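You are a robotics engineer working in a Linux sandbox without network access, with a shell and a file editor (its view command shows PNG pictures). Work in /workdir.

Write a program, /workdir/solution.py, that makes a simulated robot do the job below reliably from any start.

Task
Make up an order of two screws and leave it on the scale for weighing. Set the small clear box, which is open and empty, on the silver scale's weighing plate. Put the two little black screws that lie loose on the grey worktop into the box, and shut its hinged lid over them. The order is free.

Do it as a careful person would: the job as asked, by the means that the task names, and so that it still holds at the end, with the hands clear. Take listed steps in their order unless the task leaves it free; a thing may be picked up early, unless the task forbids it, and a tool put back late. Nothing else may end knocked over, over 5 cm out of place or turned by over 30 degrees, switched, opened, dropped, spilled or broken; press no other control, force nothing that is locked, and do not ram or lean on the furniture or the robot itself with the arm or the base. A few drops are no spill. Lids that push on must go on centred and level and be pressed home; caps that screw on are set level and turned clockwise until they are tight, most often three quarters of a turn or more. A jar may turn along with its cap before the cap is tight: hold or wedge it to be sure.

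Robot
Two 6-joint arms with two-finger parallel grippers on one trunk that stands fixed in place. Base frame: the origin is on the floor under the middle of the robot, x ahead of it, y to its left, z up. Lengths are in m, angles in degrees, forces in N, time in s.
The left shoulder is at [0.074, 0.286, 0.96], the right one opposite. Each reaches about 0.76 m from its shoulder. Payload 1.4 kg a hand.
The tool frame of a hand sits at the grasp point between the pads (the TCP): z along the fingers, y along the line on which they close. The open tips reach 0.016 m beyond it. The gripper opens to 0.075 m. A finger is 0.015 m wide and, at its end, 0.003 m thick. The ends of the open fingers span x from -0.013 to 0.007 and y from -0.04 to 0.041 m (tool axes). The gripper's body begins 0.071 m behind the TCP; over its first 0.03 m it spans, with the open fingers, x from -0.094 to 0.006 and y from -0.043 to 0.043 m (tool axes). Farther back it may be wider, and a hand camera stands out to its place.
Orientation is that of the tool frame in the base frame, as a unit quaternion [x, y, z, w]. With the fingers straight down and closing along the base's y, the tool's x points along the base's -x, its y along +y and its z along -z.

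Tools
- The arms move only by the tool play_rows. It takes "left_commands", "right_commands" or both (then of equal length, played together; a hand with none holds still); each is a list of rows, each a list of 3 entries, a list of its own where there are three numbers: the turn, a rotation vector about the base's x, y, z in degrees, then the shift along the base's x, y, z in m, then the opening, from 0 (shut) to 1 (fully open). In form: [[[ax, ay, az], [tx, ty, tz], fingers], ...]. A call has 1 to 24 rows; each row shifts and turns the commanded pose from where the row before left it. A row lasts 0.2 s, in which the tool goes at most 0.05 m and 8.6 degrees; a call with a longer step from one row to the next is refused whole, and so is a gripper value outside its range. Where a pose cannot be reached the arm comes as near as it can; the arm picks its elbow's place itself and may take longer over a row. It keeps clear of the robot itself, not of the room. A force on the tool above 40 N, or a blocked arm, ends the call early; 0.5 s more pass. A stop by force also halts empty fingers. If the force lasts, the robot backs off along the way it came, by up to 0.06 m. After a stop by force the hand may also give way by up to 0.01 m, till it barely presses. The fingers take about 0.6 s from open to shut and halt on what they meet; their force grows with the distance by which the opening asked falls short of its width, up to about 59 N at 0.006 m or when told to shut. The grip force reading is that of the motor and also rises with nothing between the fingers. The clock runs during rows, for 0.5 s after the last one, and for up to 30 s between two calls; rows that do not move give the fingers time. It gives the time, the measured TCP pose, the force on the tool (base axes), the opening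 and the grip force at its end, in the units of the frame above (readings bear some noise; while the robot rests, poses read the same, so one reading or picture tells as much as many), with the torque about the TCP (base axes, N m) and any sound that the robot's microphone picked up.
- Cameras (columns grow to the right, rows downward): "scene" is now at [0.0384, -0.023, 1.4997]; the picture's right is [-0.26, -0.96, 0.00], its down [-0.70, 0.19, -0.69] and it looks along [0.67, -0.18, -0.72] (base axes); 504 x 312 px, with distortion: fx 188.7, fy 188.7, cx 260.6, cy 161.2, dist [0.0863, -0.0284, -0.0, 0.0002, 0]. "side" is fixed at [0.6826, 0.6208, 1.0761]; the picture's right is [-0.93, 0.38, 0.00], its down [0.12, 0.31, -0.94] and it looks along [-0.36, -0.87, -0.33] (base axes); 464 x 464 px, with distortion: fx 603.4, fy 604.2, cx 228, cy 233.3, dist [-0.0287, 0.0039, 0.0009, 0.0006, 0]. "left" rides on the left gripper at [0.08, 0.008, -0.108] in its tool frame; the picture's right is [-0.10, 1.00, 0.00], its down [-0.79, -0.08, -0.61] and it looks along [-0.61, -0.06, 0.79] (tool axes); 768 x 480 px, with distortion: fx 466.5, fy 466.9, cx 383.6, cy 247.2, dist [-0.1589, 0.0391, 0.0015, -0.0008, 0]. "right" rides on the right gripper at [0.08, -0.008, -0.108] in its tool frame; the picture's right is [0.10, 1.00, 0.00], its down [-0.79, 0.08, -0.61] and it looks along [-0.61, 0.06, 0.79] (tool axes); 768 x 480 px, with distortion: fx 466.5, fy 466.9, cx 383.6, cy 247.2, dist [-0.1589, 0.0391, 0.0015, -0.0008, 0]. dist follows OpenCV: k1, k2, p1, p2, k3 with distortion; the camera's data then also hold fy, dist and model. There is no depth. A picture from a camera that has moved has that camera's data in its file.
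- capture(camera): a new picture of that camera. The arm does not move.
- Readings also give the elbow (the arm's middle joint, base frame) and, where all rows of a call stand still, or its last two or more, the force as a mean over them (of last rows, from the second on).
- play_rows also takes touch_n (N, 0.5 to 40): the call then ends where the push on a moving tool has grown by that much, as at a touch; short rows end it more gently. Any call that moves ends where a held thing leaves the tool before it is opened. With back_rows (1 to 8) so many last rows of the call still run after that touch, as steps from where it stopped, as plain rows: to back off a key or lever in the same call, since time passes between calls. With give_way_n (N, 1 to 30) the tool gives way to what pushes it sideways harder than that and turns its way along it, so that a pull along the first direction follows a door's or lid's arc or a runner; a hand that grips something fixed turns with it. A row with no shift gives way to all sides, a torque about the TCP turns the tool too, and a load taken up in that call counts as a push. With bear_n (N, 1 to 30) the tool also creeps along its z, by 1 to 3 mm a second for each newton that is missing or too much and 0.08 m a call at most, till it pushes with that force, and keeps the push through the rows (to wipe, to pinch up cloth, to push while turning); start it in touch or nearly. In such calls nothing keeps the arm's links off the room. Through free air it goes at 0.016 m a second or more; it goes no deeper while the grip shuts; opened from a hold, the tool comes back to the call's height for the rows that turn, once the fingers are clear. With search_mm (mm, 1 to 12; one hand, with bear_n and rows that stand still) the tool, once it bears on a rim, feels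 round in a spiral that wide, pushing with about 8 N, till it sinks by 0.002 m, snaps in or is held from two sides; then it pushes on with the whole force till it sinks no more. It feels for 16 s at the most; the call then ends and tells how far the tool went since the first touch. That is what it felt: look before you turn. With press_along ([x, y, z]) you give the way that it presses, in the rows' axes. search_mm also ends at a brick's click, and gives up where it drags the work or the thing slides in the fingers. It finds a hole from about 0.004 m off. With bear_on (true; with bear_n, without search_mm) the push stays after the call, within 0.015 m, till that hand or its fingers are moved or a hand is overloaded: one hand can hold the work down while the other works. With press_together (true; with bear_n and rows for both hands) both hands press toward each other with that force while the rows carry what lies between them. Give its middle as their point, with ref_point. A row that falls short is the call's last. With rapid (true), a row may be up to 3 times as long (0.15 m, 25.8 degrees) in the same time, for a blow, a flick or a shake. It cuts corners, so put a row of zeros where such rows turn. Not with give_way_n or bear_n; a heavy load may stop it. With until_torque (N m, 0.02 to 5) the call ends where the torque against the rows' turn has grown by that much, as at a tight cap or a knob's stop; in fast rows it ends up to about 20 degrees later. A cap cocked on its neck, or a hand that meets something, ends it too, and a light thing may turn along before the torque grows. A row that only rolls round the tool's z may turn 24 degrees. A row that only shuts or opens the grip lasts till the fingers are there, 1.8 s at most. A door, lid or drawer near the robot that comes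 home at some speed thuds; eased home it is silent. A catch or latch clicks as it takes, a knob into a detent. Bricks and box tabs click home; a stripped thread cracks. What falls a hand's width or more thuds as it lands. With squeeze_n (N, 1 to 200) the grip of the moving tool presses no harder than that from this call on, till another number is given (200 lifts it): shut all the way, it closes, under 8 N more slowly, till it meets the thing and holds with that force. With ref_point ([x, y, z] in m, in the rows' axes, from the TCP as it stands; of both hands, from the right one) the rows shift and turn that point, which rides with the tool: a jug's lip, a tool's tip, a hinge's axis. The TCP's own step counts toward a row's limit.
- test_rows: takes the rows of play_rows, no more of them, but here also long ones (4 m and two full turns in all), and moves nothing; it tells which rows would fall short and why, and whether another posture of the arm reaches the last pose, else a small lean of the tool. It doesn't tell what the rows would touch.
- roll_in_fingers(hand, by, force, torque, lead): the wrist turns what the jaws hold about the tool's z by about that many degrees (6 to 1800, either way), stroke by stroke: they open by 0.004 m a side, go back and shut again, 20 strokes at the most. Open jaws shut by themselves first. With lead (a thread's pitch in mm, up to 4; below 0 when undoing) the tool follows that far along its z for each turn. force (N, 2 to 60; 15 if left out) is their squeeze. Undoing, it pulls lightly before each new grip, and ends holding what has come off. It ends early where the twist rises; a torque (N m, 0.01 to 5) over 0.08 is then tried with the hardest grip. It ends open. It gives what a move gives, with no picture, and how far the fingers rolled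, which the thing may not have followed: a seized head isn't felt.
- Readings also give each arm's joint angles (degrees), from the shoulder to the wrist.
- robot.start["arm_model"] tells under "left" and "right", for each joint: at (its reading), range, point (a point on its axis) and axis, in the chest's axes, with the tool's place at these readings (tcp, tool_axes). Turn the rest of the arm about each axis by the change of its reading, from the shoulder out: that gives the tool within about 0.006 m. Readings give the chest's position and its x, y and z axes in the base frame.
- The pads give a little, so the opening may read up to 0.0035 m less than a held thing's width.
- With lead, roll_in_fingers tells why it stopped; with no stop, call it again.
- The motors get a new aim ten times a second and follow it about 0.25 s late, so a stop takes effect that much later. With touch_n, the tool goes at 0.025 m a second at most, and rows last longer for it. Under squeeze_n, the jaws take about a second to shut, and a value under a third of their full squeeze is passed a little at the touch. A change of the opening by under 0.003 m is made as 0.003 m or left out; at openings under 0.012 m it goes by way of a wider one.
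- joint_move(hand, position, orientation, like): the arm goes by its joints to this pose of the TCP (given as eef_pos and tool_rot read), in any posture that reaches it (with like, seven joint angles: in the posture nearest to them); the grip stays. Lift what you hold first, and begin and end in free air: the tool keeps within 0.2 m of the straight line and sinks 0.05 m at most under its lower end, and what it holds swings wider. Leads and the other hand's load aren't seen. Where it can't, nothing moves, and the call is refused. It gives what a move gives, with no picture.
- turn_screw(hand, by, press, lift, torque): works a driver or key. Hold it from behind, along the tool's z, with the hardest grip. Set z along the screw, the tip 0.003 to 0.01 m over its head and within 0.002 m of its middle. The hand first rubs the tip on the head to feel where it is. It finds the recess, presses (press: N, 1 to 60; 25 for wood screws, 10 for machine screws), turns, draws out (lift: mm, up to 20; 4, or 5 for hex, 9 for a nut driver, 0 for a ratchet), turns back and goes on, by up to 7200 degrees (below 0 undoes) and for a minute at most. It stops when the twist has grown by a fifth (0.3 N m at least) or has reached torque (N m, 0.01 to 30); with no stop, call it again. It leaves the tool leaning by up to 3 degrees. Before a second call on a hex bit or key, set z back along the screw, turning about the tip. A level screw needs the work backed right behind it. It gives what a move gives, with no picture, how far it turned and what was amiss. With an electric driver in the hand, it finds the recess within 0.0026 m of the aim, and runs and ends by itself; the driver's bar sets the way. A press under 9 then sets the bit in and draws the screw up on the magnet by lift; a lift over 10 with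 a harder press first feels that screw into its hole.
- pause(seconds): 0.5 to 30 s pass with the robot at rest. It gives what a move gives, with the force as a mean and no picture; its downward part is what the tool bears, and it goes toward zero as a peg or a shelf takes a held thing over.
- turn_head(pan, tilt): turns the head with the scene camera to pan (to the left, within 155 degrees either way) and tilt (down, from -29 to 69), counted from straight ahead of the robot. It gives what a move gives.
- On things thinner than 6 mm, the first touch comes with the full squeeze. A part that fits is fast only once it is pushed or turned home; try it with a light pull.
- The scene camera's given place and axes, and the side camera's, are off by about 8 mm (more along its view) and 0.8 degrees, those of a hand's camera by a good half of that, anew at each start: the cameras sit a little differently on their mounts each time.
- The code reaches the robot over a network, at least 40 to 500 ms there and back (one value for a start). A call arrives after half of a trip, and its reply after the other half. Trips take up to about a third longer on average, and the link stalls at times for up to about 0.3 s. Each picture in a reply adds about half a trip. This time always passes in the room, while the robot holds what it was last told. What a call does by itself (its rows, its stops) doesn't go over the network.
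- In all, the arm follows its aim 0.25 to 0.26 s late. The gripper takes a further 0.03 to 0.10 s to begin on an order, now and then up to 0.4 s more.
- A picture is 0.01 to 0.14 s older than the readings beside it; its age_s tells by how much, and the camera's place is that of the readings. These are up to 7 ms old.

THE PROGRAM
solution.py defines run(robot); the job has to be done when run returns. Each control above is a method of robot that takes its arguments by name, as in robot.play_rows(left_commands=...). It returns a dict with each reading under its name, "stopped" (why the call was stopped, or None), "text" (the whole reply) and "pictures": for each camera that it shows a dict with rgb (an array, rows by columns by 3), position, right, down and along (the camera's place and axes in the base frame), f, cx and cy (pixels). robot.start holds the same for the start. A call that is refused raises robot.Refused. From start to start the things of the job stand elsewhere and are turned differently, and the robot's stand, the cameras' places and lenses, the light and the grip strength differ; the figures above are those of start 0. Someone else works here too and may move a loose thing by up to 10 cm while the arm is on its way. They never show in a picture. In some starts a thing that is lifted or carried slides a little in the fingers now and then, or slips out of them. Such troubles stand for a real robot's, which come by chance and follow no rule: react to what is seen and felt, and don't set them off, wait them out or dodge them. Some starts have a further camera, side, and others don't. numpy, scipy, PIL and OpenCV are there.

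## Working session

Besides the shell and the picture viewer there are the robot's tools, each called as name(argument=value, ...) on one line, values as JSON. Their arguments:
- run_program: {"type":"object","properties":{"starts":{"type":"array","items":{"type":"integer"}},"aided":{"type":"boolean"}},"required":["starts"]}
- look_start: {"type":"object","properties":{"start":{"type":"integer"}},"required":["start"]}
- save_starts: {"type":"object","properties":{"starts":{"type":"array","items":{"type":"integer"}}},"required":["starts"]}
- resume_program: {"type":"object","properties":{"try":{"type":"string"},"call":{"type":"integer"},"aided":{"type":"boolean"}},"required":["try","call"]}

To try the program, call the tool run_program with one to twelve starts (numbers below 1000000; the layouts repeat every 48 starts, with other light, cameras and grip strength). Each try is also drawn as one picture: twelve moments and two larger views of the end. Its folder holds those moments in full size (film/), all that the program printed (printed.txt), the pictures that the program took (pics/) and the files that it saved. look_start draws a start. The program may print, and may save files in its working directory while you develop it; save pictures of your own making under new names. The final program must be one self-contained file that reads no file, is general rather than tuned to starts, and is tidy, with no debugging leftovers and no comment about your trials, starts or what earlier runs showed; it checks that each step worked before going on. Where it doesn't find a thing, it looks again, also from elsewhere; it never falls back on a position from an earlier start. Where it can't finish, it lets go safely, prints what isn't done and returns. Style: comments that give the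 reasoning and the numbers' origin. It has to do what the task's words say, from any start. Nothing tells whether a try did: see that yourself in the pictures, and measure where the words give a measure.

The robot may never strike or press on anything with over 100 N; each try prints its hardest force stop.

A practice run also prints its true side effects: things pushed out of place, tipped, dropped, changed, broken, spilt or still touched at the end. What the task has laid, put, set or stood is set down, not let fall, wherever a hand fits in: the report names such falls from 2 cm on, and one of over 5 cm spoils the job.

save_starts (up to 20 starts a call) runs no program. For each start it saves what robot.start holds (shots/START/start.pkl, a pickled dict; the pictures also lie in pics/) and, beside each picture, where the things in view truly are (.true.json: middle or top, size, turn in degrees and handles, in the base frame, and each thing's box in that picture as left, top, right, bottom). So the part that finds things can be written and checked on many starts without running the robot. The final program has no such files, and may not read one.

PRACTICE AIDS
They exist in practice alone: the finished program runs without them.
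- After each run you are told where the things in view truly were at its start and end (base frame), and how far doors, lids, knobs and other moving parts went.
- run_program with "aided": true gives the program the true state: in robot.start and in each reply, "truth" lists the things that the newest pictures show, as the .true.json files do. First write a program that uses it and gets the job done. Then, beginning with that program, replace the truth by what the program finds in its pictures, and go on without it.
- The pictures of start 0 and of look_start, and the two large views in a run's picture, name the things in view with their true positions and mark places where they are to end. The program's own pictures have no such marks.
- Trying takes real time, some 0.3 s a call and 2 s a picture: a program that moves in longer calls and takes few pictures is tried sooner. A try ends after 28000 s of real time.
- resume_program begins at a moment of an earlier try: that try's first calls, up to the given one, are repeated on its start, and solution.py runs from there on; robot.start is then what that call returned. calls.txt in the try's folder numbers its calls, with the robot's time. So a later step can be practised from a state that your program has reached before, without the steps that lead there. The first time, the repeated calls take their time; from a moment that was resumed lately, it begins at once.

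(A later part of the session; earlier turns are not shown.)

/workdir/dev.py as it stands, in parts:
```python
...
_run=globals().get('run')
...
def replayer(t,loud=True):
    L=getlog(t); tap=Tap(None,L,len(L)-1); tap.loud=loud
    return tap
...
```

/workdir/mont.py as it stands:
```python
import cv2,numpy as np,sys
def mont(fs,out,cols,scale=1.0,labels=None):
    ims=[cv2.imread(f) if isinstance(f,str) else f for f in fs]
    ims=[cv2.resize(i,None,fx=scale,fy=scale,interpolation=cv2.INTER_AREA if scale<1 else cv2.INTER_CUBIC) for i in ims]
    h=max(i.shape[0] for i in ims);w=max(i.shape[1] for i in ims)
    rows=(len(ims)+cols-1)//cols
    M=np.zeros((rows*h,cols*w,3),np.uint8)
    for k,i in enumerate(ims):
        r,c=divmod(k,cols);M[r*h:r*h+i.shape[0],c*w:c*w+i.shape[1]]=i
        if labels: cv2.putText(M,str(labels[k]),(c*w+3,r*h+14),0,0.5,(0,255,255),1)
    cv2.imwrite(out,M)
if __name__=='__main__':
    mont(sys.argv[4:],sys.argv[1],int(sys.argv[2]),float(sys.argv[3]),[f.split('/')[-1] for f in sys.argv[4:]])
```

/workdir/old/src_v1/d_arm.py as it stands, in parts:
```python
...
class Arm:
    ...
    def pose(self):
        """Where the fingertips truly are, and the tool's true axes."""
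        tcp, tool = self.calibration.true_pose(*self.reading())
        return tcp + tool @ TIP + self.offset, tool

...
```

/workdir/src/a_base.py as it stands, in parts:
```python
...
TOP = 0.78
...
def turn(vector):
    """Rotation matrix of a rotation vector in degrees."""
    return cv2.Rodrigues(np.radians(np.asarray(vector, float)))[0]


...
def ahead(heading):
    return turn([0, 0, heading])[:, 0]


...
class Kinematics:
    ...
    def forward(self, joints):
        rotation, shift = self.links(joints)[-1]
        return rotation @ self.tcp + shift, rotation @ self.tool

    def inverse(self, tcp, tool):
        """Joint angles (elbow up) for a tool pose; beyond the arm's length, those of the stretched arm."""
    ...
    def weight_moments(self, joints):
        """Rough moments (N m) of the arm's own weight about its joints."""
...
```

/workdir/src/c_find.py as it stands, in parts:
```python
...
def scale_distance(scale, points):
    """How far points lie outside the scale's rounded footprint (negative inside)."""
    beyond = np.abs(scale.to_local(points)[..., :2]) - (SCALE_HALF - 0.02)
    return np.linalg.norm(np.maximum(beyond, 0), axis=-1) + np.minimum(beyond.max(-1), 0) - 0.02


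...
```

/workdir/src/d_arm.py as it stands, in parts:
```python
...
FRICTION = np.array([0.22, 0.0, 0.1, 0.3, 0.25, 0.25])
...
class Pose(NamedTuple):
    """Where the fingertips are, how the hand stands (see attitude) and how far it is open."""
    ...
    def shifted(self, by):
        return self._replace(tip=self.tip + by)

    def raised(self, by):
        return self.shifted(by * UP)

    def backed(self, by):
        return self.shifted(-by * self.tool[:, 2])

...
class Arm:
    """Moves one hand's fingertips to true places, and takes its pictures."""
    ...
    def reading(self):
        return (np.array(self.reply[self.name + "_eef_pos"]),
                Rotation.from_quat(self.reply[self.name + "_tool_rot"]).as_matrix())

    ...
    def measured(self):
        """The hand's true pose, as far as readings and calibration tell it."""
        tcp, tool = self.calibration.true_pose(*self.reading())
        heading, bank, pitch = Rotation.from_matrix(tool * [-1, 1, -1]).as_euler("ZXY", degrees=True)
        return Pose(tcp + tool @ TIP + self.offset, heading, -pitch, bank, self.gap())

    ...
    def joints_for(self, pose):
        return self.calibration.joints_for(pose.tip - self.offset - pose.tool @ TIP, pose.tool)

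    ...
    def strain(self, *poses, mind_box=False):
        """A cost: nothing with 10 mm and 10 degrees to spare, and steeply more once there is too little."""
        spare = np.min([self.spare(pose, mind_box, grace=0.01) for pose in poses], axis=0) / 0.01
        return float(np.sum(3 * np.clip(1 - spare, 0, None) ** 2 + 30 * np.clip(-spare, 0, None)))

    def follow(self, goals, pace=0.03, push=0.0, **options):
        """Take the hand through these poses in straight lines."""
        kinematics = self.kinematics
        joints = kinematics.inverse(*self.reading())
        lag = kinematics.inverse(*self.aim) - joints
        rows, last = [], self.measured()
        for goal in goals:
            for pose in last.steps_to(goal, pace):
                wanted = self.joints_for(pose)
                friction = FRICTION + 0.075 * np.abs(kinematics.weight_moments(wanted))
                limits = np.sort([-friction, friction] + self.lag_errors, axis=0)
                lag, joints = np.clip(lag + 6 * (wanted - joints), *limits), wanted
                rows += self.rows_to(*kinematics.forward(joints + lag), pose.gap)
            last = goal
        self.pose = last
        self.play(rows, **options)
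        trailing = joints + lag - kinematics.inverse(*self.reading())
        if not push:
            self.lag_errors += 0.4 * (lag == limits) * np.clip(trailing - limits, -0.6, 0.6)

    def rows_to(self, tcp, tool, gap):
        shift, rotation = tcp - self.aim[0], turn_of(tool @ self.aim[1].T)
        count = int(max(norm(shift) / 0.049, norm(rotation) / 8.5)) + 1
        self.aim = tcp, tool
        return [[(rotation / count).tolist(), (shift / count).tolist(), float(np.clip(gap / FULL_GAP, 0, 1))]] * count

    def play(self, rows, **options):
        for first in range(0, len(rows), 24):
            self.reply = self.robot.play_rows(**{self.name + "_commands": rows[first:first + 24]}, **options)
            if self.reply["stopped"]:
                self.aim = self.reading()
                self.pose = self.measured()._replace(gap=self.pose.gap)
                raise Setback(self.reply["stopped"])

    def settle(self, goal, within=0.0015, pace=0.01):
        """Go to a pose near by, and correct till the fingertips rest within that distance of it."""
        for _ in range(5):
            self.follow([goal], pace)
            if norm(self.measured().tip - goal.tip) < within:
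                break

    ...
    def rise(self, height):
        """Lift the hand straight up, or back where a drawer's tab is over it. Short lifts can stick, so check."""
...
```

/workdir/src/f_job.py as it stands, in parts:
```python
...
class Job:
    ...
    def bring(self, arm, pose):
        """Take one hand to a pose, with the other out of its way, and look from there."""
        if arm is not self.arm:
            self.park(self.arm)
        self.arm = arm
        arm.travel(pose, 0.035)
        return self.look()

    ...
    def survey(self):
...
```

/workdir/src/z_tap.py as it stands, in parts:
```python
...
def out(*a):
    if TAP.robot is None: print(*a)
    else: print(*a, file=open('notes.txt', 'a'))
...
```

```bash
cd /workdir && cat src/z_tap.py build.py dev.py pv.py n.sh t19.py; ls runs | tail -8; ls exp
```

```text
import pickle, time, os
np.set_printoptions(precision=1, suppress=True, linewidth=200)
TAP = None
class Tap:
    """dev only: records calls; replays the first calls of an earlier try"""
    def __init__(self, robot, replay=None, upto=0):
        global TAP
        TAP = self; self.loud = False
        self.robot, self.log, self.old, self.upto = robot, [], replay, upto
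        self.start = replay[0][2] if replay else robot.start
        self.log.append(('start', {}, self.start))
        self.Refused = robot.Refused if robot is not None else KeyError
    def live(self): return len(self.log) > self.upto
    def __getattr__(self, name):
        def call(**kw):
            if not self.live():
                n, _, reply = self.old[len(self.log)]
                assert n == name, (len(self.log), n, name)
            else:
                if self.robot is None: raise EOFError('log ends')
                reply = getattr(self.robot, name)(**kw)
            self.log.append((name, kw, reply))
            if self.live() or self.loud:
                extra = [l for l in reply.get('text', '').split('\n') if 'sound' in l.lower() or 'heard' in l.lower()]
                if reply.get('stopped') or extra: out(f"#{len(self.log)-1} !!", reply.get('stopped') or '', *extra)
            return reply
        return call
    def save(self): pickle.dump(self.log, open('log.pkl', 'wb'))
def out(*a):
    if TAP.robot is None: print(*a)
    else: print(*a, file=open('notes.txt', 'a'))
def truth_line(tr):
    out = []
    for t in tr or []:
        if t['name'] == 'clear screw box': out.append(f"box {t['centre']} y{t['yaw']:.0f} t{t['tilt']}")
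        if t['name'] == 'screw box lid': out.append(f"lid {t['now']}")
        if t['name'] == 'motor screw' and t['yaw'] not in (-70, -115): out.append(f"scr {t['centre']} y{t['yaw']:.0f}")
    return ' | '.join(out)
def ps(p): return f'({p.point[0]:.4f},{p.point[1]:.4f},{p.yaw:.1f}; {p.score:.2f})'
def fmt(x):
    if isinstance(x, Place): return ps(x)
    if isinstance(x, Plan): return f"<{x.cost:.1f} {x.arm and x.arm.name} {fmt(x.pose)} {fmt(x.goal) if x.goal is not None else ''}>"
    if isinstance(x, Pose): return f"{(x.tip * 1000).round()} h{x.heading:.0f} l{x.lean:.0f} b{x.bank:.0f}"
    return str(x)
def note(*a, truth=False):
    if not (TAP.live() or TAP.loud): return
    if a and a[0] == 'SETBACK' and TAP.robot is not None: print(f'#{len(TAP.log)-1}', str(a[1])[:70])
    if a and isinstance(a[0], Arm):
        arm, r = a[0], a[0].reply; h = arm.name
        a = (a[1], (arm.measured().tip - (a[2].tip if len(a) > 2 else 0)) * 1000, 'F', r[h + '_contact_force'], 'gap', r[h + '_finger_gap'], r[h + '_finger_force'], *a[3:])
    out(f"#{len(TAP.log)-1}", *map(fmt, a), truth_line(TAP.log[-1][2].get('truth')) if truth else '')
def tell(robot, tag='', cam='side'):
    robot.capture(camera=cam); note(tag, truth=True)
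def run(robot):
    tap = Tap(robot, pickle.load(open(f'/workdir/runs/{RESUME[0]}/log.pkl', 'rb')), RESUME[1]) if RESUME else Tap(robot)
    try: main(tap)
    finally: tap.save()
import sys,glob
# build.py [final] | [exp file] [resume_try call]
a=sys.argv[1:]
parts=[open(f).read() for f in sorted(glob.glob('/workdir/src/[a-y]_*.py'))]
if a and a[0]=='final':
    open('/workdir/solution.py','w').write(''.join(parts)); sys.exit()
exp=open(a.pop(0)).read() if a and a[0].endswith('.py') else 'main = run\n'
res=(a[0],int(a[1])) if a else None
open('/workdir/solution.py','w').write(''.join(parts)+'\n\n'+exp+f'\nRESUME={res!r}\n'+open('/workdir/src/z_tap.py').read())
import pickle,sys,time,glob,os
from mont import mont
for f in sorted(glob.glob('/workdir/src/[a-y]_*.py')): exec(compile(open(f).read(),f,'exec'))
_run=globals().get('run')
RESUME=None
exec(open('/workdir/src/z_tap.py').read())
np.set_printoptions(precision=2,suppress=True,linewidth=220)
def getlog(t): return pickle.load(open(sorted(glob.glob(f'/workdir/runs/{t}*'))[0]+'/log.pkl','rb'))
def replayer(t,loud=True):
    L=getlog(t); tap=Tap(None,L,len(L)-1); tap.loud=loud
    return tap
def ortho(V,z,xr,yr,res,grid=0.02):
    X,Y=np.meshgrid(np.arange(*xr,res),np.arange(*yr,res)); P=np.dstack([X,Y,np.full_like(X,z)]).astype(np.float32)
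    acc=0;w=0
    for v in V:
        uv=v.project(P); m=cv2.remap(v.free,uv,None,0).astype(float)[...,None]
        acc=acc+m*cv2.remap(v.rgb[...,::-1].copy(),uv,None,cv2.INTER_CUBIC); w=w+m
    im=(255*(acc/np.maximum(w,1)/255)**0.7).astype(np.uint8)
    if grid:
        for x in np.arange(np.ceil(xr[0]/grid)*grid,xr[1]-res,grid):
            for y in np.arange(np.ceil(yr[0]/grid)*grid,yr[1]-res,grid):
                cv2.circle(im,(int(round((x-xr[0])/res)),int(round((y-yr[0])/res))),1,(0,0,255) if abs(x*10-round(x*10))<1e-6 or abs(y*10-round(y*10))<1e-6 else (0,255,0),-1)
    return im
def overlay(v,P,size=400,span=0.06,c=None,gamma=0.7,dots=True):
    X=P.mean(0) if c is None else c; m=v.project(X); w=span*v.focal/np.linalg.norm(X-v.place); k=size/2/w
    A=np.array([[k,0,size/2-k*m[0]],[0,k,size/2-k*m[1]]])
    im=cv2.warpAffine((255*(v.rgb[...,::-1]/255.)**gamma).astype(np.uint8),A,(size,size),flags=cv2.INTER_CUBIC)
    if dots:
        for p in v.project(P): cv2.circle(im,tuple(np.round(A@np.r_[p,1]).astype(int)),1,(0,0,255),-1)
    return im
def finger_points(v):
    place,axes=v.calibration.mount()
    share=np.linspace(0,1,4)[:,None,None]
    pts=(FINGER[:-1]+share*np.diff(FINGER,axis=0)).reshape(-1,3)
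    pts=np.concatenate([(pts+[0,v.gap/2,0])*[1,s,1] for s in(-1,1)])
    return ((pts-place)@axes)@v.axes.T+v.place
def pic(L,k,cam=None,gamma=0.7):
    p=L[k][2]['pictures']; p=p[cam or list(p)[0]]
    return (255*(p['rgb'][...,::-1]/255.)**gamma).astype(np.uint8)
exec(open('/workdir/dev.py').read())
L=getlog(sys.argv[1]); ks=[int(k) for k in sys.argv[4:]] or [k for k,e in enumerate(L) if e[0]=='capture']
mont([pic(L,k) for k in ks],'/workdir/v/a.png',int(sys.argv[2]),float(sys.argv[3]),ks)
#!/bin/bash
# n.sh TRY PATTERN : short notes
for d in /workdir/runs/$1*; do echo "== $(basename $d)"; grep -E "$2" $d/notes.txt | sed 's/ F \[[^]]*\]//; s/  */ /g' | cut -c1-${3:-140}; done
exec(open('/workdir/mkviews.py').read().split("if __name__")[0])
O=scale_outline(0.004); rows=[]
rng=np.random.default_rng(0)
for e in load('01[89]*'):
    v,S=e['view'],e['scale']; ev=Evidence([v],edge_field,S.point)
    def st(P):
        t,s=ev.at(P.to_world(O[:,:3]),O[:,3:]@P.axes.T); return t.sum()/max(s.sum(),1),s.mean()
    a,share=st(S); R=ev.refine(O,S); b,_=st(R)
    W=Place(*(S.point+rng.uniform(0.02,0.1)*ahead(rng.uniform(0,360))),S.yaw+rng.uniform(-20,20)); W=ev.refine(O,W); w,ws=st(W)
    rows.append((share,a,b,norm(R.point-S.point)*1000,w,ws,v.matches,e['k'],v.place[2]))
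rows=np.array(rows)
for lo,hi in ((0.05,.15),(.15,.3),(.3,.5),(.5,.7),(.7,1.1)):
    m=(rows[:,0]>=lo)&(rows[:,0]<hi); w=(rows[:,5]>=lo)&(rows[:,5]<hi)
    print(lo,hi,m.sum(),'refined',np.percentile(rows[m,2],[0,5,25,50]),'shift',np.percentile(rows[m,3],[50,90,100]),'wrong',np.percentile(rows[w,4],[50,95,100]))
025_start31
025_start43
026_start3
026_start43
027_start50
027_start55
027_start66
027_start93
common.py
e1.py
e2.py
e3.py
e4.py
e5.py
e6.py
p1.py
p2.py
p3.py
p4.py
p5.py
s1.py
s2.py
s3.py
s4.py
```

```bash
cd /workdir && ./n.sh 027_start66 . 170 | head -150
```

```text
== 027_start66
#7 tips 0.94 
#14 tips 0.98 
#15 spot_box (0.5225,-0.1894,40.0; 0.64) (0.5226,-0.1894,-140.1; 0.39) 
#15 [586, 536, 653, 662, 495, 870] scale (0.5943,0.0881,-46.4; 0.62) cab (0.3708,-0.3839,-46.0; 0.00) box (0.5225,-0.1894,40.0; 0.64) scr (0.6366,0.2344,120.0; 0.96) (0.4
#15 stand (0.6067,0.0751,150.0; 0.00) carry <5.8 right [ 511. -176. 783.] h-50 l45 b0 0.062> 
#17 look r 126 [-1.5 0.8 -0.4] 
#17 box (0.5324,-0.1725,17.7; 0.26) 150.0 
#17 SETBACK the box isn't where it was 
#20 look r 531 [-0.5 -1.3 0.5] 
#20 spot_box (0.5346,-0.1017,85.7; 0.74) (0.5346,-0.1017,-94.5; 0.51) 
#20 stand (0.6067,0.0751,150.0; 0.00) carry <2.4 right [534. -71. 786.] h-4 l45 b0 0.0018> 
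#22 look r 252 [-1.6 0.2 0.5] 
#22 box (0.5355,-0.1021,85.4; 0.56) 150.0 
#24 look r 178 [-2.3 1.9 0.4] 
#24 box (0.5335,-0.1016,84.1; 0.55) 150.0 
#25 down [ 0.7 -0.9 0.3] gap 0.02 0.1 
#26 shut [ 0.4 -1. 0.2] gap 0.0018 54.3 
#29 look r 0 [0. 0. 0.] 
#29 SETBACK the scale isn't where it was 
#40 tips 0.91 
#47 tips 0.99 
#48 spot_box (0.5313,-0.0979,84.2; 0.68) (0.5316,-0.0979,-95.9; 0.46) 
#48 [834, 736, 904, 765, 644, 1003] scale (0.5926,0.0873,-46.5; 0.62) cab (0.3654,-0.3851,-46.3; 0.00) box (0.5313,-0.0979,84.2; 0.68) scr (0.4396,0.0841,50.0; 0.97) (0.6
#48 stand (0.6050,0.0742,150.0; 0.00) carry <2.4 right [531. -67. 786.] h-6 l45 b0 0.0018> 
#50 look r 240 [-1.2 0.1 -0.4] 
#50 box (0.5328,-0.0989,86.1; 0.55) 150.0 
#53 look r 187 [-1.5 1. -0.3] 
#53 box (0.5342,-0.0986,83.3; 0.48) 150.0 
#54 down [-0.8 1. 0.5] gap 0.0195 0.1 
#55 shut [-0.3 0.9 0.2] gap 0.0018 54.5 
#58 look r 0 [0. 0. 0.] 
#58 SETBACK the scale isn't where it was 
#69 tips 0.96 
#76 tips 0.99 
#77 spot_box (0.5316,-0.0940,83.9; 0.71) (0.5318,-0.0939,-96.1; 0.46) 
#77 [972, 1015, 1132, 759, 1047, 1115] scale (0.5924,0.0878,-47.4; 0.63) cab (0.3739,-0.3805,-45.9; 0.00) box (0.5316,-0.0940,83.9; 0.71) scr (0.6350,0.2360,110.0; 0.96) 
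#77 stand (0.6046,0.0746,150.0; 0.00) carry <2.4 right [532. -63. 786.] h-6 l45 b0 0.0018> 
#79 look r 289 [-0.7 -0. -0.2] 
#79 box (0.5331,-0.0950,85.6; 0.55) 150.0 
#81 look r 228 [-1.6 1.6 -0.1] 
#81 box (0.5327,-0.0942,83.9; 0.52) 150.0 
#82 down [-1.1 0.9 -0.1] gap 0.0203 0.1 
#83 shut [0.6 1.6 0.4] gap 0.0018 54.9 
#86 look r 0 [0. 0. 0.] 
#86 over pan [ 0.5 -4.9 10.4] gap 0.0018 55.2 
#87 down [ 0.2 0.7 -0.7] gap 0.0018 54.8 
#91 look r 8 [0. 0. 0.] 
#91 SETBACK the scale isn't where it was 
#98 tips 0.93 
#105 tips 0.96 
#106 spot_box (0.6071,0.0707,149.5; 0.67) (0.6072,0.0708,149.6; 0.67) 
#106 [801, 670, 880, 823, 472, 1076] scale (0.5942,0.0857,-46.5; 0.63) cab (0.3657,-0.3853,-46.5; 0.00) box (0.6071,0.0707,149.5; 0.67) scr (0.6370,0.2328,110.0; 0.96) (0
#106 screw (0.4407,0.0821,50.0; 0.96) <1.4 left [437. 85. 780.] h-40 l5 b0 True> 
#108 look l 287 [-0.5 0.8 -0.3] 
#108 seen (0.4409,0.0827,55.0; 0.87) 
#114 look l 197 [-1. -0.2 0.3] 
#114 seen None 
#114 SETBACK the screw isn't where it was 
#115 screw (0.6370,0.2328,110.0; 0.96) <3.2 left [634. 232. 780.] h20 l28 b0 True> 
#117 look l 127 [-0.8 -1.9 0.5] 
#117 seen (0.6361,0.2326,105.0; 0.92) 
#124 look l 86 [-0.1 -2.1 1.1] 
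#124 seen (0.6368,0.2324,110.0; 0.93) 
#124 miss [ 3.3 -2. 1.5] 
#131 look l 78 [-0.1 -1.7 1.6] 
#131 seen (0.6357,0.2326,105.0; 0.89) 
#131 miss [-5.4 3.4 1.4] 
#136 look l 97 [-0.2 -1.3 1.6] 
#136 seen (0.6370,0.2321,110.0; 0.93) 
#136 miss [ 8.3 -2.7 4.7] 
#143 look l 78 [-0.1 0.9 1.6] 
#143 seen (0.6355,0.2327,105.0; 0.90) 
#143 miss [-3.7 2.4 1.5] 
#144 shut [-2.8 1.3 1.8] gap 0.0085 0.1 
#144 SETBACK the screw isn't gripped as meant 
#146 screw (0.6355,0.2327,105.0; 0.90) <4.2 left [633. 232. 780.] h15 l28 b0 True> 
#148 look l 93 [-0.6 0.7 -0.1] 
#148 seen (0.6408,0.2367,75.0; 0.82) 
#148 SETBACK the screw lies otherwise than it seemed 
#149 screw (0.6408,0.2367,75.0; 0.82) <4.2 left [638. 237. 780.] h-15 l28 b0 True> 
#151 look l 126 [-0.1 -0.6 1.1] 
#151 seen (0.6413,0.2371,75.0; 0.93) 
#155 look l 86 [ 0.3 -0.1 1.7] 
#155 seen (0.6408,0.2375,75.0; 0.93) 
#155 miss [-4. -0.8 0.9] 
#162 look l 86 [-0. -0.7 1.6] 
#162 seen (0.6412,0.2374,75.0; 0.92) 
#162 miss [4.6 1.8 0.9] 
#169 look l 84 [-0. -0. 1.] 
#169 seen (0.6408,0.2375,75.0; 0.95) 
#169 miss [-1.5 -0.3 1. ] 
#176 look l 89 [0.2 0.4 1.1] 
#176 seen (0.6408,0.2372,70.0; 0.95) 
#176 miss [0.7 1. 1. ] 
#177 shut [4.1 1.5 1.7] gap 0.01 37.5 
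#181 look l 216 [-0.6 1.2 0.3] 
#181 box (0.6076,0.0703,148.8; 0.63) 150.0 
#181 inside 
#187 in [-1.9 0.8 -0. ] gap 0.0105 6.5 
#191 look l 226 [-0.9 1.6 -0.4] 
#191 box (0.6083,0.0715,153.2; 0.49) 150.0 
#191 inside (0.5941,0.0793,75.0; 0.92) 
#193 look l 540 [-0.3 1.2 0. ] 
#193 inside (0.5936,0.0794,70.0; 0.92) 
#193 screw (0.4410,0.0829,50.0; 0.91) <1.4 left [437. 86. 780.] h-40 l5 b0 True> 
#195 look l 311 [-0.6 1.4 0.9] 
#195 seen (0.4412,0.0827,55.0; 0.87) 
#199 look l 197 [-0.9 1.6 0.6] 
#199 seen None 
#199 SETBACK the screw isn't where it was 
#202 look l 571 [-1.7 -0.9 0.3] 
#202 inside (0.5935,0.0797,70.0; 0.90) 
#202 screw (0.4410,0.0828,50.0; 0.95) <1.4 left [437. 86. 780.] h-40 l5 b0 True> 
#204 look l 326 [-1.2 1.2 0.5] 
#204 seen (0.4413,0.0828,55.0; 0.85) 
#211 look l 212 [-1.4 0.4 0.8] 
#211 seen None 
#211 SETBACK the screw isn't where it was 
#214 look l 566 [-1.7 -0.6 -0.1] 
#214 inside (0.5934,0.0796,65.0; 0.89) 
#214 screw (0.4411,0.0829,50.0; 0.93) <1.4 left [437. 86. 780.] h-40 l5 b0 True> 
#216 look l 351 [-1. 1.8 1. ] 
#216 seen (0.4412,0.0827,55.0; 0.86) 
#219 look l 208 [-0.9 1.5 0.9] 
#219 seen None 
#219 SETBACK the screw isn't where it was 
#222 look l 567 [-1.8 -0.5 0.1] 
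#222 inside (0.5929,0.0790,-105.0; 0.90) 
#222 screw (0.4408,0.0826,55.0; 0.93) <1.5 left [436. 86. 780.] h-35 l5 b0 True> 
#224 look l 371 [-1.5 0.2 0.8] 
#224 seen (0.4413,0.0829,55.0; 0.87) 
#227 look l 216 [-1.3 0.7 1.1] 
#227 seen None 
#227 SETBACK the screw isn't where it was 
#230 look l 562 [-1.8 -0.6 -0. ] 
#230 inside (0.5936,0.0795,70.0; 0.92) 
#230 screw (0.4410,0.0830,55.0; 0.92) <1.5 left [437. 86. 780.] h-35 l5 b0 True> 
#232 look l 384 [-0.8 2.1 1. ] 
#232 seen (0.4414,0.0830,50.0; 0.85) 
#235 look l 216 [-0.3 2.4 1.1] 
#235 seen (0.4410,0.0820,55.0; 0.71) 
#235 miss [0.5 1.8 1.5] 
#236 shut [ 1.3 -0. 1.8] gap 0.0103 39.6 
#239 look l 143 [-1.9 -0.6 1.6] 
#239 box (0.6081,0.0718,153.5; 0.67) 150.0 
#239 inside (0.5944,0.0793,80.0; 0.89) 
#242 in [-0.2 -0.8 -0.9] gap 0.0105 6.4 
#246 look l 188 [-2.1 -0.1 -0.1] 
#246 box (0.6105,0.0711,153.5; 0.60) 150.0 
```

```bash
cd /workdir && python3 pv.py 027_start66 3 0.6 29 91 108 114 124 131 136 143 199
```

```text
(no output)
```

View /workdir/v/a.png

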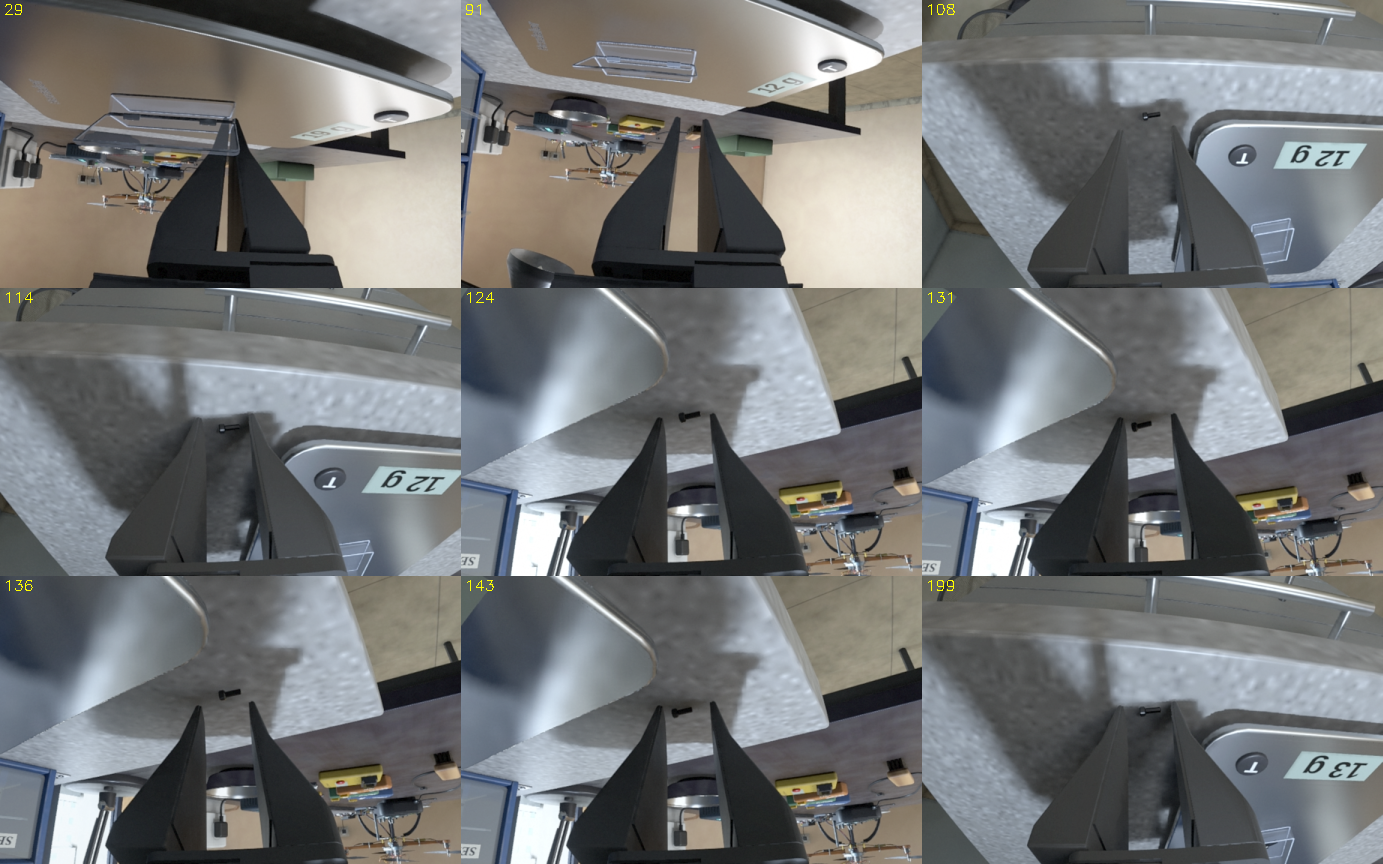

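```bash
cd /workdir && cat > t20.py <<'EOF'
exec(open('/workdir/dev.py').read())
tap=replayer(sys.argv[1],loud=False); lo,hi=int(sys.argv[2]),int(sys.argv[3])
orig=Arm.follow
def follow(self,goals,pace=0.03,push=0.0,**o):
    k0=self.kinematics
    j0=k0.inverse(*self.reading())
    orig(self,goals,pace,push,**o)
    n=len(tap.log)-1
    if lo<=n<=hi:
        g=goals[-1]; j=k0.inverse(*self.reading()); w=self.joints_for(g); a=k0.inverse(*self.aim)
        print(n,'P' if push else ' ','err',((self.measured().tip-g.tip)@turn([0,0,g.heading])*1000).round(1),'want',(w-j0).round(2)[:4],'got',(j-j0).round(2)[:4],'lag',(a-j).round(2)[:4],'E',self.lag_errors[:,1:4].round(2).ravel())
Arm.follow=follow
try: main=_run; _run(tap)
except EOFError: pass
EOF
python3 t20.py 027_start66 116 177
```

```text
116   err [-0.2 -1.6 -0.8] want [-20.44  13.84 -16.74 -16.86] got [-20.21  13.67 -16.13 -17.64] lag [ 0.12  2.07 -3.17  2.6 ] E [ 0.56 -2.2   0.65  0.98 -0.7   1.53]
118   err [ 4.1 -3.8 -0.1] want [-1.86  4.03 -2.84 -2.11] got [-1.66  4.   -2.37 -3.89] lag [ 0.06  2.02 -3.27  2.04] E [ 0.56 -2.38  0.89  0.99 -0.7   1.53]
119   err [ 1.3 -1.5 -1. ] want [-0.2   0.03 -0.47  1.77] got [-0.1  -0.12  0.23  0.63] lag [ 0.08  2.15 -3.69  3.06] E [ 0.56 -2.62  0.89  1.05 -0.7   1.77]
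120   err [ 1.3 -1.4 -1.2] want [-0.1   0.16 -0.71  1.15] got [ 0.02  0.05 -0.06  0.04] lag [ 0.02  2.16 -3.87  3.26] E [ 0.56 -2.86  0.89  1.1  -0.7   2.01]
121   err [ 1.3 -1.3 -1.3] want [-0.12  0.1  -0.64  1.11] got [-0.01  0.    0.02 -0.02] lag [-0.02  2.2  -4.13  3.53] E [ 0.56 -3.1   0.89  1.14 -0.7   2.25]
122   err [ 1.3 -1.3 -1.2] want [-0.11  0.1  -0.66  1.13] got [ 0.   -0.01 -0.01  0.02] lag [-0.07  2.25 -4.36  3.75] E [ 0.56 -3.34  0.89  1.18 -0.7   2.49]
123 P err [ 3.3 -1.9  3. ] want [-0.21  1.6  -0.94 -0.11] got [-0.12  2.03 -2.31  0.27] lag [-0.09  1.76 -2.58  1.97] E [ 0.56 -3.34  0.89  1.18 -0.7   2.49]
125   err [ 1.7 -1.4 -1.9] want [-0.09 -2.02  3.08 -0.48] got [-0.06 -2.44  4.58 -2.5 ] lag [-0.02 -0.03 -1.6   2.52] E [ 0.73 -3.34  1.13  1.18 -0.94  2.49]
126   err [3.1 0.2 1.6] want [-0.02  0.41 -1.5   2.01] got [-0.07  0.91 -2.75  2.44] lag [ 0.04  1.69 -2.7   2.45] E [ 0.73 -3.1   1.13  0.98 -0.94  2.32]
127   err [ 0.  -1.  -2.4] want [ 0.05 -0.5   1.25 -0.43] got [ 0.1  -0.9   2.73 -2.04] lag [ 0.27  0.13 -1.82  2.36] E [ 0.89 -3.1   1.37  0.98 -1.18  2.32]
128   err [ 4.1 -0.9  5.4] want [-0.06  0.41 -1.48  1.61] got [-0.13  0.14 -1.94  1.33] lag [ 0.09  2.25 -3.25  2.99] E [ 0.89 -2.92  1.37  1.09 -1.18  2.43]
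129   err [-4.4  0.3 -3.9] want [0.08 0.27 0.46 0.29] got [ 0.29 -0.46  2.71 -0.95] lag [ 0.28  2.82 -2.83  4.05] E [ 0.89 -2.92  1.37  1.33 -1.42  2.67]
130 P err [-4.5  2.4  2.8] want [-0.26  1.55 -2.31  0.46] got [-0.27  1.27 -2.73  2.3 ] lag [ 0.05  2.61 -3.1   1.22] E [ 0.89 -2.92  1.37  1.33 -1.42  2.67]
132   err [-3.7  0.2 -2.8] want [ 0.15  1.08 -2.58  0.39] got [ 0.24  1.23 -2.47  0.94] lag [ 0.31  2.18 -3.64  2.51] E [ 0.89 -2.97  1.37  1.27 -1.42  2.45]
133   err [ 5.1 -0.5  0.7] want [-0.09 -0.16 -0.11 -0.55] got [-0.28 -0.05 -0.16 -1.76] lag [ 0.23  1.15 -3.52  2.2 ] E [ 0.89 -2.95  1.61  1.27 -1.42  2.45]
134   err [-0.2  0.5 -0.2] want [ 0.19 -0.1   0.05  1.21] got [ 0.21 -0.12  0.13  1.17] lag [ 0.33  0.55 -3.31  2.88] E [ 0.89 -2.95  1.61  1.27 -1.42  2.47]
135 P err [ 6.6 -2.4  6.6] want [-0.08  0.84 -0.16 -0.72] got [-0.2   0.35 -0.21 -1.98] lag [ 0.24  2.77 -3.5   2.5 ] E [ 0.89 -2.95  1.61  1.27 -1.42  2.47]
137   err [-3.9  1.3 -1.4] want [ 0.24 -2.43  4.23  0.04] got [ 0.21 -2.97  5.46 -0.09] lag [ 0.38  0.43 -2.04  2.88] E [ 1.1  -2.95  1.61  1.27 -1.66  2.47]
138   err [1.  0.3 1.6] want [ 0.02  0.54 -1.22  0.13] got [-0.    0.56 -1.59  0.32] lag [ 0.39  2.24 -3.18  2.66] E [ 1.1  -2.8   1.61  1.26 -1.66  2.39]
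139   err [-1.6  0.7 -3.1] want [ 0.03 -0.02  0.37 -0.19] got [-0.   -0.12  1.2  -0.76] lag [ 0.4   2.19 -1.9   2.09] E [ 1.1  -2.8   1.61  1.26 -1.9   2.39]
140   err [-1.3  0.5 -2.5] want [ 0.03  0.09 -0.84  0.57] got [ 0.1   0.55 -1.31  1.09] lag [ 0.31  1.8  -2.93  2.25] E [ 1.1  -2.61  1.61  1.07 -1.9   2.18]
141   err [-0.3  2.3 -1.6] want [-0.07 -0.46  0.47 -0.53] got [-0.24 -0.89  1.72 -1.48] lag [ 0.29  0.53 -2.55  2.18] E [ 1.28 -2.61  1.85  1.07 -2.14  2.18]
142 P err [-1.7 -0.3  3.5] want [ 0.12  1.25 -1.31  0.18] got [ 0.21  0.67 -1.    0.53] lag [ 0.27  2.66 -3.51  2.21] E [ 1.28 -2.61  1.85  1.07 -2.14  2.18]
146   err [-1.7 -0.6 -1.2] want [ 0.   -1.97 -8.89 10.9 ] got [ 0.01 -2.76 -7.08  9.74] lag [ 0.34  1.06 -5.03  3.73] E [ 1.52 -2.85  1.85  1.07 -2.14  2.42]
147   err [-4.5  2.3 -8.6] want [ 0.88 -3.22 12.06 -8.65] got [ 0.72 -3.23 13.8  -9.58] lag [ 0.51  0.54 -3.28  2.39] E [ 1.52 -2.85  2.09  1.07 -2.38  2.42]
149   err [-1.3  1.2 -1.6] want [ 0.   -1.65 -5.49  7.19] got [-0.05 -1.85 -4.82  6.91] lag [ 0.46  0.74 -4.13  3.08] E [ 1.6  -3.09  2.09  1.07 -2.38  2.53]
150   err [ 3.1  0.2 -0.2] want [-3.66  1.56  3.45 -7.9 ] got [-3.72  2.08  2.61 -7.98] lag [ 0.25  1.53 -2.86  1.79] E [ 1.6  -2.85  2.12  0.87 -2.38  2.53]
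152   err [-1.8 -1.5  1.1] want [ 0.08  5.42 -5.35  0.41] got [ 0.15  4.78 -4.4   0.19] lag [ 0.36  2.51 -4.41  3.15] E [ 1.6  -3.09  2.12  1.11 -2.38  2.62]
153   err [0.3 0.3 1.1] want [-0.08  0.63 -0.94  0.23] got [-0.19  0.87 -1.69  0.83] lag [ 0.33  1.88 -2.96  2.41] E [ 1.6  -2.85  2.12  1.01 -2.38  2.38]
154 P err [-4.9 -1.2  2.4] want [ 0.16  1.33  0.31 -1.74] got [ 0.11  0.59  0.98 -0.86] lag [ 0.45  2.76 -2.44  0.85] E [ 1.6  -2.85  2.12  1.01 -2.38  2.38]
156   err [-1.2 -1.2  0.7] want [ 0.02  0.69 -2.    0.5 ] got [ 0.12  0.47 -1.79  0.73] lag [ 0.31  2.25 -3.67  2.54] E [ 1.6  -2.93  2.12  1.1  -2.38  2.29]
157   err [2.7 0.6 2.2] want [-0.09  0.23 -0.21 -0.23] got [-0.16  0.43 -0.97 -0.16] lag [ 0.32  1.92 -2.78  1.67] E [ 1.6  -2.69  2.09  1.02 -2.38  2.29]
158   err [ 0.5  0.  -2. ] want [ 0.07 -0.2   0.76 -0.07] got [ 0.02 -0.45  1.83 -1.27] lag [ 0.41  0.98 -2.84  2.92] E [ 1.6  -2.69  2.33  1.02 -2.62  2.29]
159   err [-1.7 -0.2 -0.9] want [ 0.05  0.25 -1.07  1.2 ] got [-0.01 -0.11 -0.19  0.81] lag [ 0.44  2.4  -4.18  3.07] E [ 1.6  -2.93  2.33  1.17 -2.62  2.45]
160   err [-1.8 -0.3 -1.2] want [ 0.06  0.36 -0.87  0.39] got [ 0.08  0.13 -0.22  0.2 ] lag [ 0.38  2.42 -4.2   3.04] E [ 1.6  -3.17  2.33  1.26 -2.62  2.53]
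161 P err [2.3 1.8 3. ] want [-0.01  1.1  -0.8  -0.52] got [-0.13  1.13 -1.43 -0.41] lag [ 0.46  2.25 -3.15  1.85] E [ 1.6  -3.17  2.33  1.26 -2.62  2.53]
163   err [ 2.5  0.8 -2.4] want [ 0.15 -2.28  3.47 -0.69] got [ 0.1  -2.04  3.73 -1.8 ] lag [ 0.45  0.35 -2.28  3.06] E [ 1.5  -3.17  2.57  1.26 -2.73  2.53]
164   err [1.4 0.5 4.8] want [ 0.05 -0.24 -0.26  1.11] got [ 0.01 -0.38 -1.04  1.77] lag [ 0.46  0.63 -3.    2.26] E [ 1.55 -2.93  2.57  1.26 -2.73  2.29]
165   err [-2.7 -0.4 -2.2] want [ 0.04  0.14  0.78 -0.65] got [-0.01  0.15  1.09 -0.43] lag [ 0.48  1.43 -2.43  1.97] E [ 1.55 -2.93  2.49  1.26 -2.85  2.29]
166   err [0.1 1.4 0.5] want [ 0.05 -0.02 -0.31 -0.22] got [-0.03 -0.12 -0.19 -0.37] lag [ 0.53  1.45 -3.66  2.25] E [ 1.55 -2.98  2.55  1.26 -2.85  2.29]
167   err [ 0.5 -1.6 -0.2] want [ 0.07  0.11 -0.11  0.15] got [ 0.13  0.05  0.08 -0.12] lag [ 0.43  2.16 -3.78  2.95] E [ 1.55 -3.06  2.55  1.26 -2.85  2.4 ]
168 P err [-0.4  0.1  3.5] want [-0.03  0.92 -0.32 -0.46] got [-0.1   0.53 -0.39 -0.04] lag [ 0.35  2.66 -3.6   1.74] E [ 1.55 -3.06  2.55  1.26 -2.85  2.4 ]
170   err [-0.8  0.6 -2.6] want [ 0.04 -0.01 -0.85  0.9 ] got [-0.08  0.59 -1.55  1.44] lag [ 0.58  1.68 -2.97  2.25] E [ 1.55 -2.82  2.55  1.02 -2.85  2.18]
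171   err [-1.3 -0.4 -2.4] want [ 0.12 -0.59  0.7  -0.54] got [ 0.22 -0.26  0.45 -0.2 ] lag [ 0.41  0.21 -1.99  1.82] E [ 1.42 -2.82  2.41  1.02 -2.75  2.18]
172   err [-1.3  1.6 -2.1] want [-0.1  -0.34  0.25 -0.34] got [-0.3  -0.38  0.78 -0.72] lag [ 0.48  0.45 -2.67  2.41] E [ 1.43 -2.82  2.56  1.02 -2.96  2.18]
173   err [1.4 1.1 4. ] want [ 0.2   0.04 -0.53  0.38] got [ 0.14  0.02 -1.36  0.97] lag [ 0.52  0.7  -2.59  1.98] E [ 1.43 -2.58  2.56  1.02 -2.96  1.95]
174   err [-0.6 -1.1  0.7] want [ 0.06  0.02  0.83 -0.59] got [ 0.12 -0.16  0.99 -0.5 ] lag [ 0.43  0.97 -2.51  2.09] E [ 1.43 -2.58  2.53  1.02 -3.02  1.95]
175 P err [0.4 0.3 2.8] want [-0.04  1.03 -0.29 -0.81] got [-0.12  0.83 -0.51 -0.53] lag [ 0.44  2.24 -2.96  1.86] E [ 1.43 -2.58  2.53  1.02 -3.02  1.95]
```

```bash
cd /workdir && ./n.sh 027_start93 . 170 | head -70; cat exp/p5.py
```

```text
== 027_start93
#7 tips 0.96 
#14 tips 0.97 
#15 spot_box (0.5355,-0.2512,30.2; 0.71) (0.5356,-0.2512,-149.5; 0.44) 
#15 [987, 905, 1039, 984, 483, 1116] scale (0.6317,-0.0569,-45.6; 0.50) cab (0.4101,-0.4322,-46.7; 0.00) box (0.5355,-0.2512,30.2; 0.71) scr (0.3732,-0.1291,5.0; 0.97) (0
#15 stand (0.6289,-0.0540,150.0; 0.00) carry <7.5 right [ 530. -242. 783.] h-60 l40 b0 0.062> 
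#17 look r 195 [-0.5 0. -0.2] 
#17 box (0.5336,-0.2479,30.0; 0.38) 150.0 
#19 look r 172 [-0.3 0.1 -0.1] 
#19 box (0.5365,-0.2501,29.6; 0.51) 150.0 
#20 down [ 0.4 -1.8 0.5] gap 0.0206 0.0 
#21 shut [ 0.8 -1.8 0.2] gap 0.0016 57.1 
#24 look r 60 [-2.1 -0. 0.8] 
#24 over pan [-2.8 0.7 13.7] gap 0.0016 56.6 
#25 down [ 4.3 -0.1 -0.4] gap 0.0016 57.2 
#29 look r 98 [-2.2 -0.2 -0.1] 
#29 box (0.6343,-0.0504,152.3; 0.74) 150.0 
#29 screw (0.3732,-0.1291,5.0; 0.97) <1.2 right [ 374. -134. 780.] h95 l5 b0 True> 
#31 look r 203 [-1.4 -3.2 -0.3] 
#31 seen (0.3741,-0.1307,15.0; 0.89) 
#36 look r 143 [-0.8 -3.4 0.1] 
#36 seen (0.3741,-0.1311,15.0; 0.85) 
#36 miss [ 0.4 -2.1 2.2] 
#37 shut [1.6 0.4 2.2] gap 0.0108 7.1 
#40 look r 93 [-1.9 -0.9 0.7] 
#40 box (0.6338,-0.0496,149.9; 0.81) 150.0 
#40 inside 
#44 in [1.3 0.4 3.4] gap 0.0108 7.3 
#48 look r 118 [-2.8 0.3 -0.6] 
#48 box (0.6342,-0.0502,149.5; 0.77) 150.0 
#48 inside 
#48 screw (0.7193,0.1744,55.0; 0.97) <8.3 left [718. 175. 780.] h-25 l45 b0 True> 
#51 look l 161 [-1.8 -0.7 1.7] 
#51 seen (0.7174,0.1756,65.0; 0.84) 
#58 look l 78 [-3.6 -0.4 2.3] 
#58 seen (0.7166,0.1755,65.0; 0.73) 
#58 miss [-0. 0.8 1.3] 
#59 shut [ 1.9 -0.5 3.1] gap 0.0069 0.1 
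#59 SETBACK the screw isn't gripped as meant 
#68 look l 198 [ 2.5 -0.7 2.8] 
#68 inside 
#70 look l 492 [0.3 0.5 0.4] 
#70 inside 
#73 look r 470 [-0.6 -0.7 1.4] 
#73 inside (0.6372,-0.0432,75.0; 0.91) 
#76 look l 299 [-0. 1.2 0.8] 
#76 inside 
#78 look l 482 [0.3 0.5 0.3] 
#78 inside 
#81 look r 234 [-1.5 -1. 0. ] 
#81 inside (0.6365,-0.0438,-85.0; 0.89) 
#83 look r 534 [-2.3 0.4 0.3] 
#83 inside 
#86 look l 460 [ 0.2 -0.2 -0.9] 
#86 inside 
#89 look r 692 [ 0.1 -0.8 1.1] 
#89 inside 
#91 look r 541 [-0.3 -0.5 1.1] 
#91 inside 
def main(robot):
    rng = np.random.default_rng(int(abs(robot.start['left_eef_pos'][0]) * 1e4) + 2)
    j = Job(robot); j.survey(); room = j.room
    screw = max(j.loose, key=lambda s: s.point[1] + (s.score > 0.9)); arm = j.arms[1]
    home = np.array([room.scale.point[0] - 0.02, room.scale.point[1] + 0.15, TOP])
    force = lambda: arm.reply['left_finger_force']
    def ask(g, **kw):
        st = ''
        try: arm.grip(g, **kw)
        except Setback: st = 'S'
        return f"[{g*1000:.1f}>{arm.gap()*1000:.1f}/{force():.0f}{st}]"
    for trial in range(30):
        try:
            for k in range(200):
                heading, lean = arm.bearing(screw.point) + rng.uniform(-50, 50), rng.choice([5, 5, 12, 20, 30, 40])
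                if k < 150 and abs(wrap(screw.yaw + 90 - heading, 180)) > 22: continue
                if arm.strain(Pose(screw.point + 0.01 * UP, heading, lean, gap=0.02), Pose(screw.point, heading, lean, gap=0.02).backed(0.035)) < 1.5: break
            else: return
            v = j.bring(arm, Pose(screw.point, heading, lean, gap=0.03).backed(0.035))
            seen = j.spot_loose_screws(v, screw)
            if seen is None:
                j.loose = []; out('T lost', len(robot.log))
                for v in j.search_from(screw.point):
                    j.spot_loose_screws(v); c = [s for s in j.loose if s.point[1] > room.scale.point[1]]
                    if c: screw = c[0]; break
                else: return
                continue
            screw = seen; rel = wrap(screw.yaw - heading); endwise = True
            if abs(wrap(rel + 90, 180)) > 26: continue
            grip = screw_grip(screw, heading, lean, 0, endwise); log = ''
            slide = np.zeros(3); tol = np.clip(min(0.0018 / np.tan(np.radians(lean)), 0.011) / 2 - 0.0005, 0.001, 0.0025)
            for attempt in range(4):
                aim = grip.shifted(-slide)
                arm.settle(aim.raised(0.004 if attempt else 0.009), 0.0012)
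                arm.follow([aim.raised(-0.002)], 0.004, push=True)
                if arm.measured().tip[2] - TOP > 0.006: out('T blocked'); return
                slide = 0.6 * (arm.measured().tip - aim.tip) * [1, 1, 0]
                v = j.look(TOP); seen = j.spot_loose_screws(v, screw)
                if seen is None: log += ' unseen'; break
                screw = seen; grip = screw_grip(screw, heading, lean, 0, endwise)
                err = (arm.measured().tip - grip.tip) @ turn([0, 0, heading]) * 1000
                log += f" {err[0]:.1f},{err[1]:.1f};"
                if abs(err[0]) < tol * 1000 and abs(err[1]) < 2.5: break
            log += ask(0.0075, squeeze_n=4)
            k = len(robot.log)
            ok = False; st = 0
            if arm.gap() > 0.009:
                up = grip._replace(gap=arm.pose.gap)
                try:
                    arm.follow([up.raised(0.012)], 0.01)
                    new = up._replace(tip=home, heading=arm.bearing(home) + rng.uniform(-35, 35))
                    arm.follow([new.raised(0.014)], 0.02); ok = arm.gap() > 0.009; log += f' {arm.gap()*1000:.1f}/{force():.0f}'
                    if ok: 
                        arm.follow([new], 0.006, push=True); screw = Place(*(home + 0.004 * ahead(new.heading))[:2], TOP, new.heading + 90)
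                except Setback: st += 2
            out(f'T #{k} rel {wrap(rel + 90, 180):.0f} l{lean}{log} ok{int(ok)}')
            arm.grip(0.016); j.rise(TOP + 0.02)
        except Setback as e:
            out('T setback', e); j.rise(TOP + 0.03)
```

```bash
cd /workdir && python3 - <<'EOF'
import re
s=open('src/d_arm.py').read()
s=s.replace('''                friction = FRICTION + 0.075 * np.abs(kinematics.weight_moments(wanted))
                limits = np.sort([-friction, friction] + self.lag_errors, axis=0)
''','''                limits = self.lag_limits(wanted)
''')
s=s.replace('''    def follow(self, goals''','''    def lag_limits(self, joints):
        """How far each joint's aim must lie under or over its reading before the joint moves."""
        friction = FRICTION + 0.075 * np.abs(self.kinematics.weight_moments(joints))
        return np.sort([-friction, friction] + self.lag_errors, axis=0)

    def relax(self):
        """Aim where the joints are held by their friction alone: the hand stays where it is but stops pressing."""
        joints = self.kinematics.inverse(*self.reading())
        self.play(self.rows_to(*self.kinematics.forward(joints + self.lag_limits(joints).mean(0)), self.pose.gap))

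    def follow(self, goals''')
open('src/d_arm.py','w').write(s)
EOF
cat > exp/h1.py <<'EOF'
def main(robot):
    rng = np.random.default_rng(1)
    j = Job(robot); j.survey(); room = j.room; arm = j.arms[1]
    for dist, lean in ((0.565, 28), (0.64, 45), (0.45, 5)):
        for b in np.arange(-20, 20, 2):
            p = np.r_[(arm.shoulder + dist * ahead(b))[:2], TOP]
            if scale_distance(room.scale, p) > 0.04: break
        base = Pose(p, b + 10, lean, gap=0.024)
        j.bring(arm, base.backed(0.035)); arm.settle(base.raised(0.008), 0.002)
        out('POSE', dist, lean, p, arm.strain(base))
        R = turn([0, 0, base.heading])
        for name, height, pace, depth in (('A', 0.006, 0.004, 0.002), ('B', 0.006, 0.002, 0.002), ('C', 0.012, 0.003, 0.002), ('D', 0.004, 0.0015, 0.001)):
            for trial in range(2):
                grip = base.shifted(R @ [rng.uniform(-0.004, 0.004), rng.uniform(-0.003, 0.003), 0])
                slide = np.zeros(3); log = ''
                for hop in range(4):
                    aim = grip.shifted(-slide)
                    arm.follow([aim.raised(height), aim.raised(-depth)], pace, push=True)
                    m0 = (arm.measured().tip - grip.tip) @ R * 1000
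                    arm.relax()
                    miss = arm.measured().tip - grip.tip; m = miss @ R * 1000
                    slide += 0.7 * miss * [1, 1, 0]
                    log += f' {m[0]:.1f},{m[1]:.1f},{m[2]:.1f}({m[0]-m0[0]:.1f},{m[2]-m0[2]:.1f})'
                arm.grip(0.011, squeeze_n=4); m2 = (arm.measured().tip - grip.tip) @ R * 1000
                arm.grip(0.024, squeeze_n=200)
                out('T', name, log, 'shut', (m2 - m).round(1))
        arm.rise(TOP + 0.04)
EOF
python3 build.py exp/h1.py
```

```text
(no output)
```

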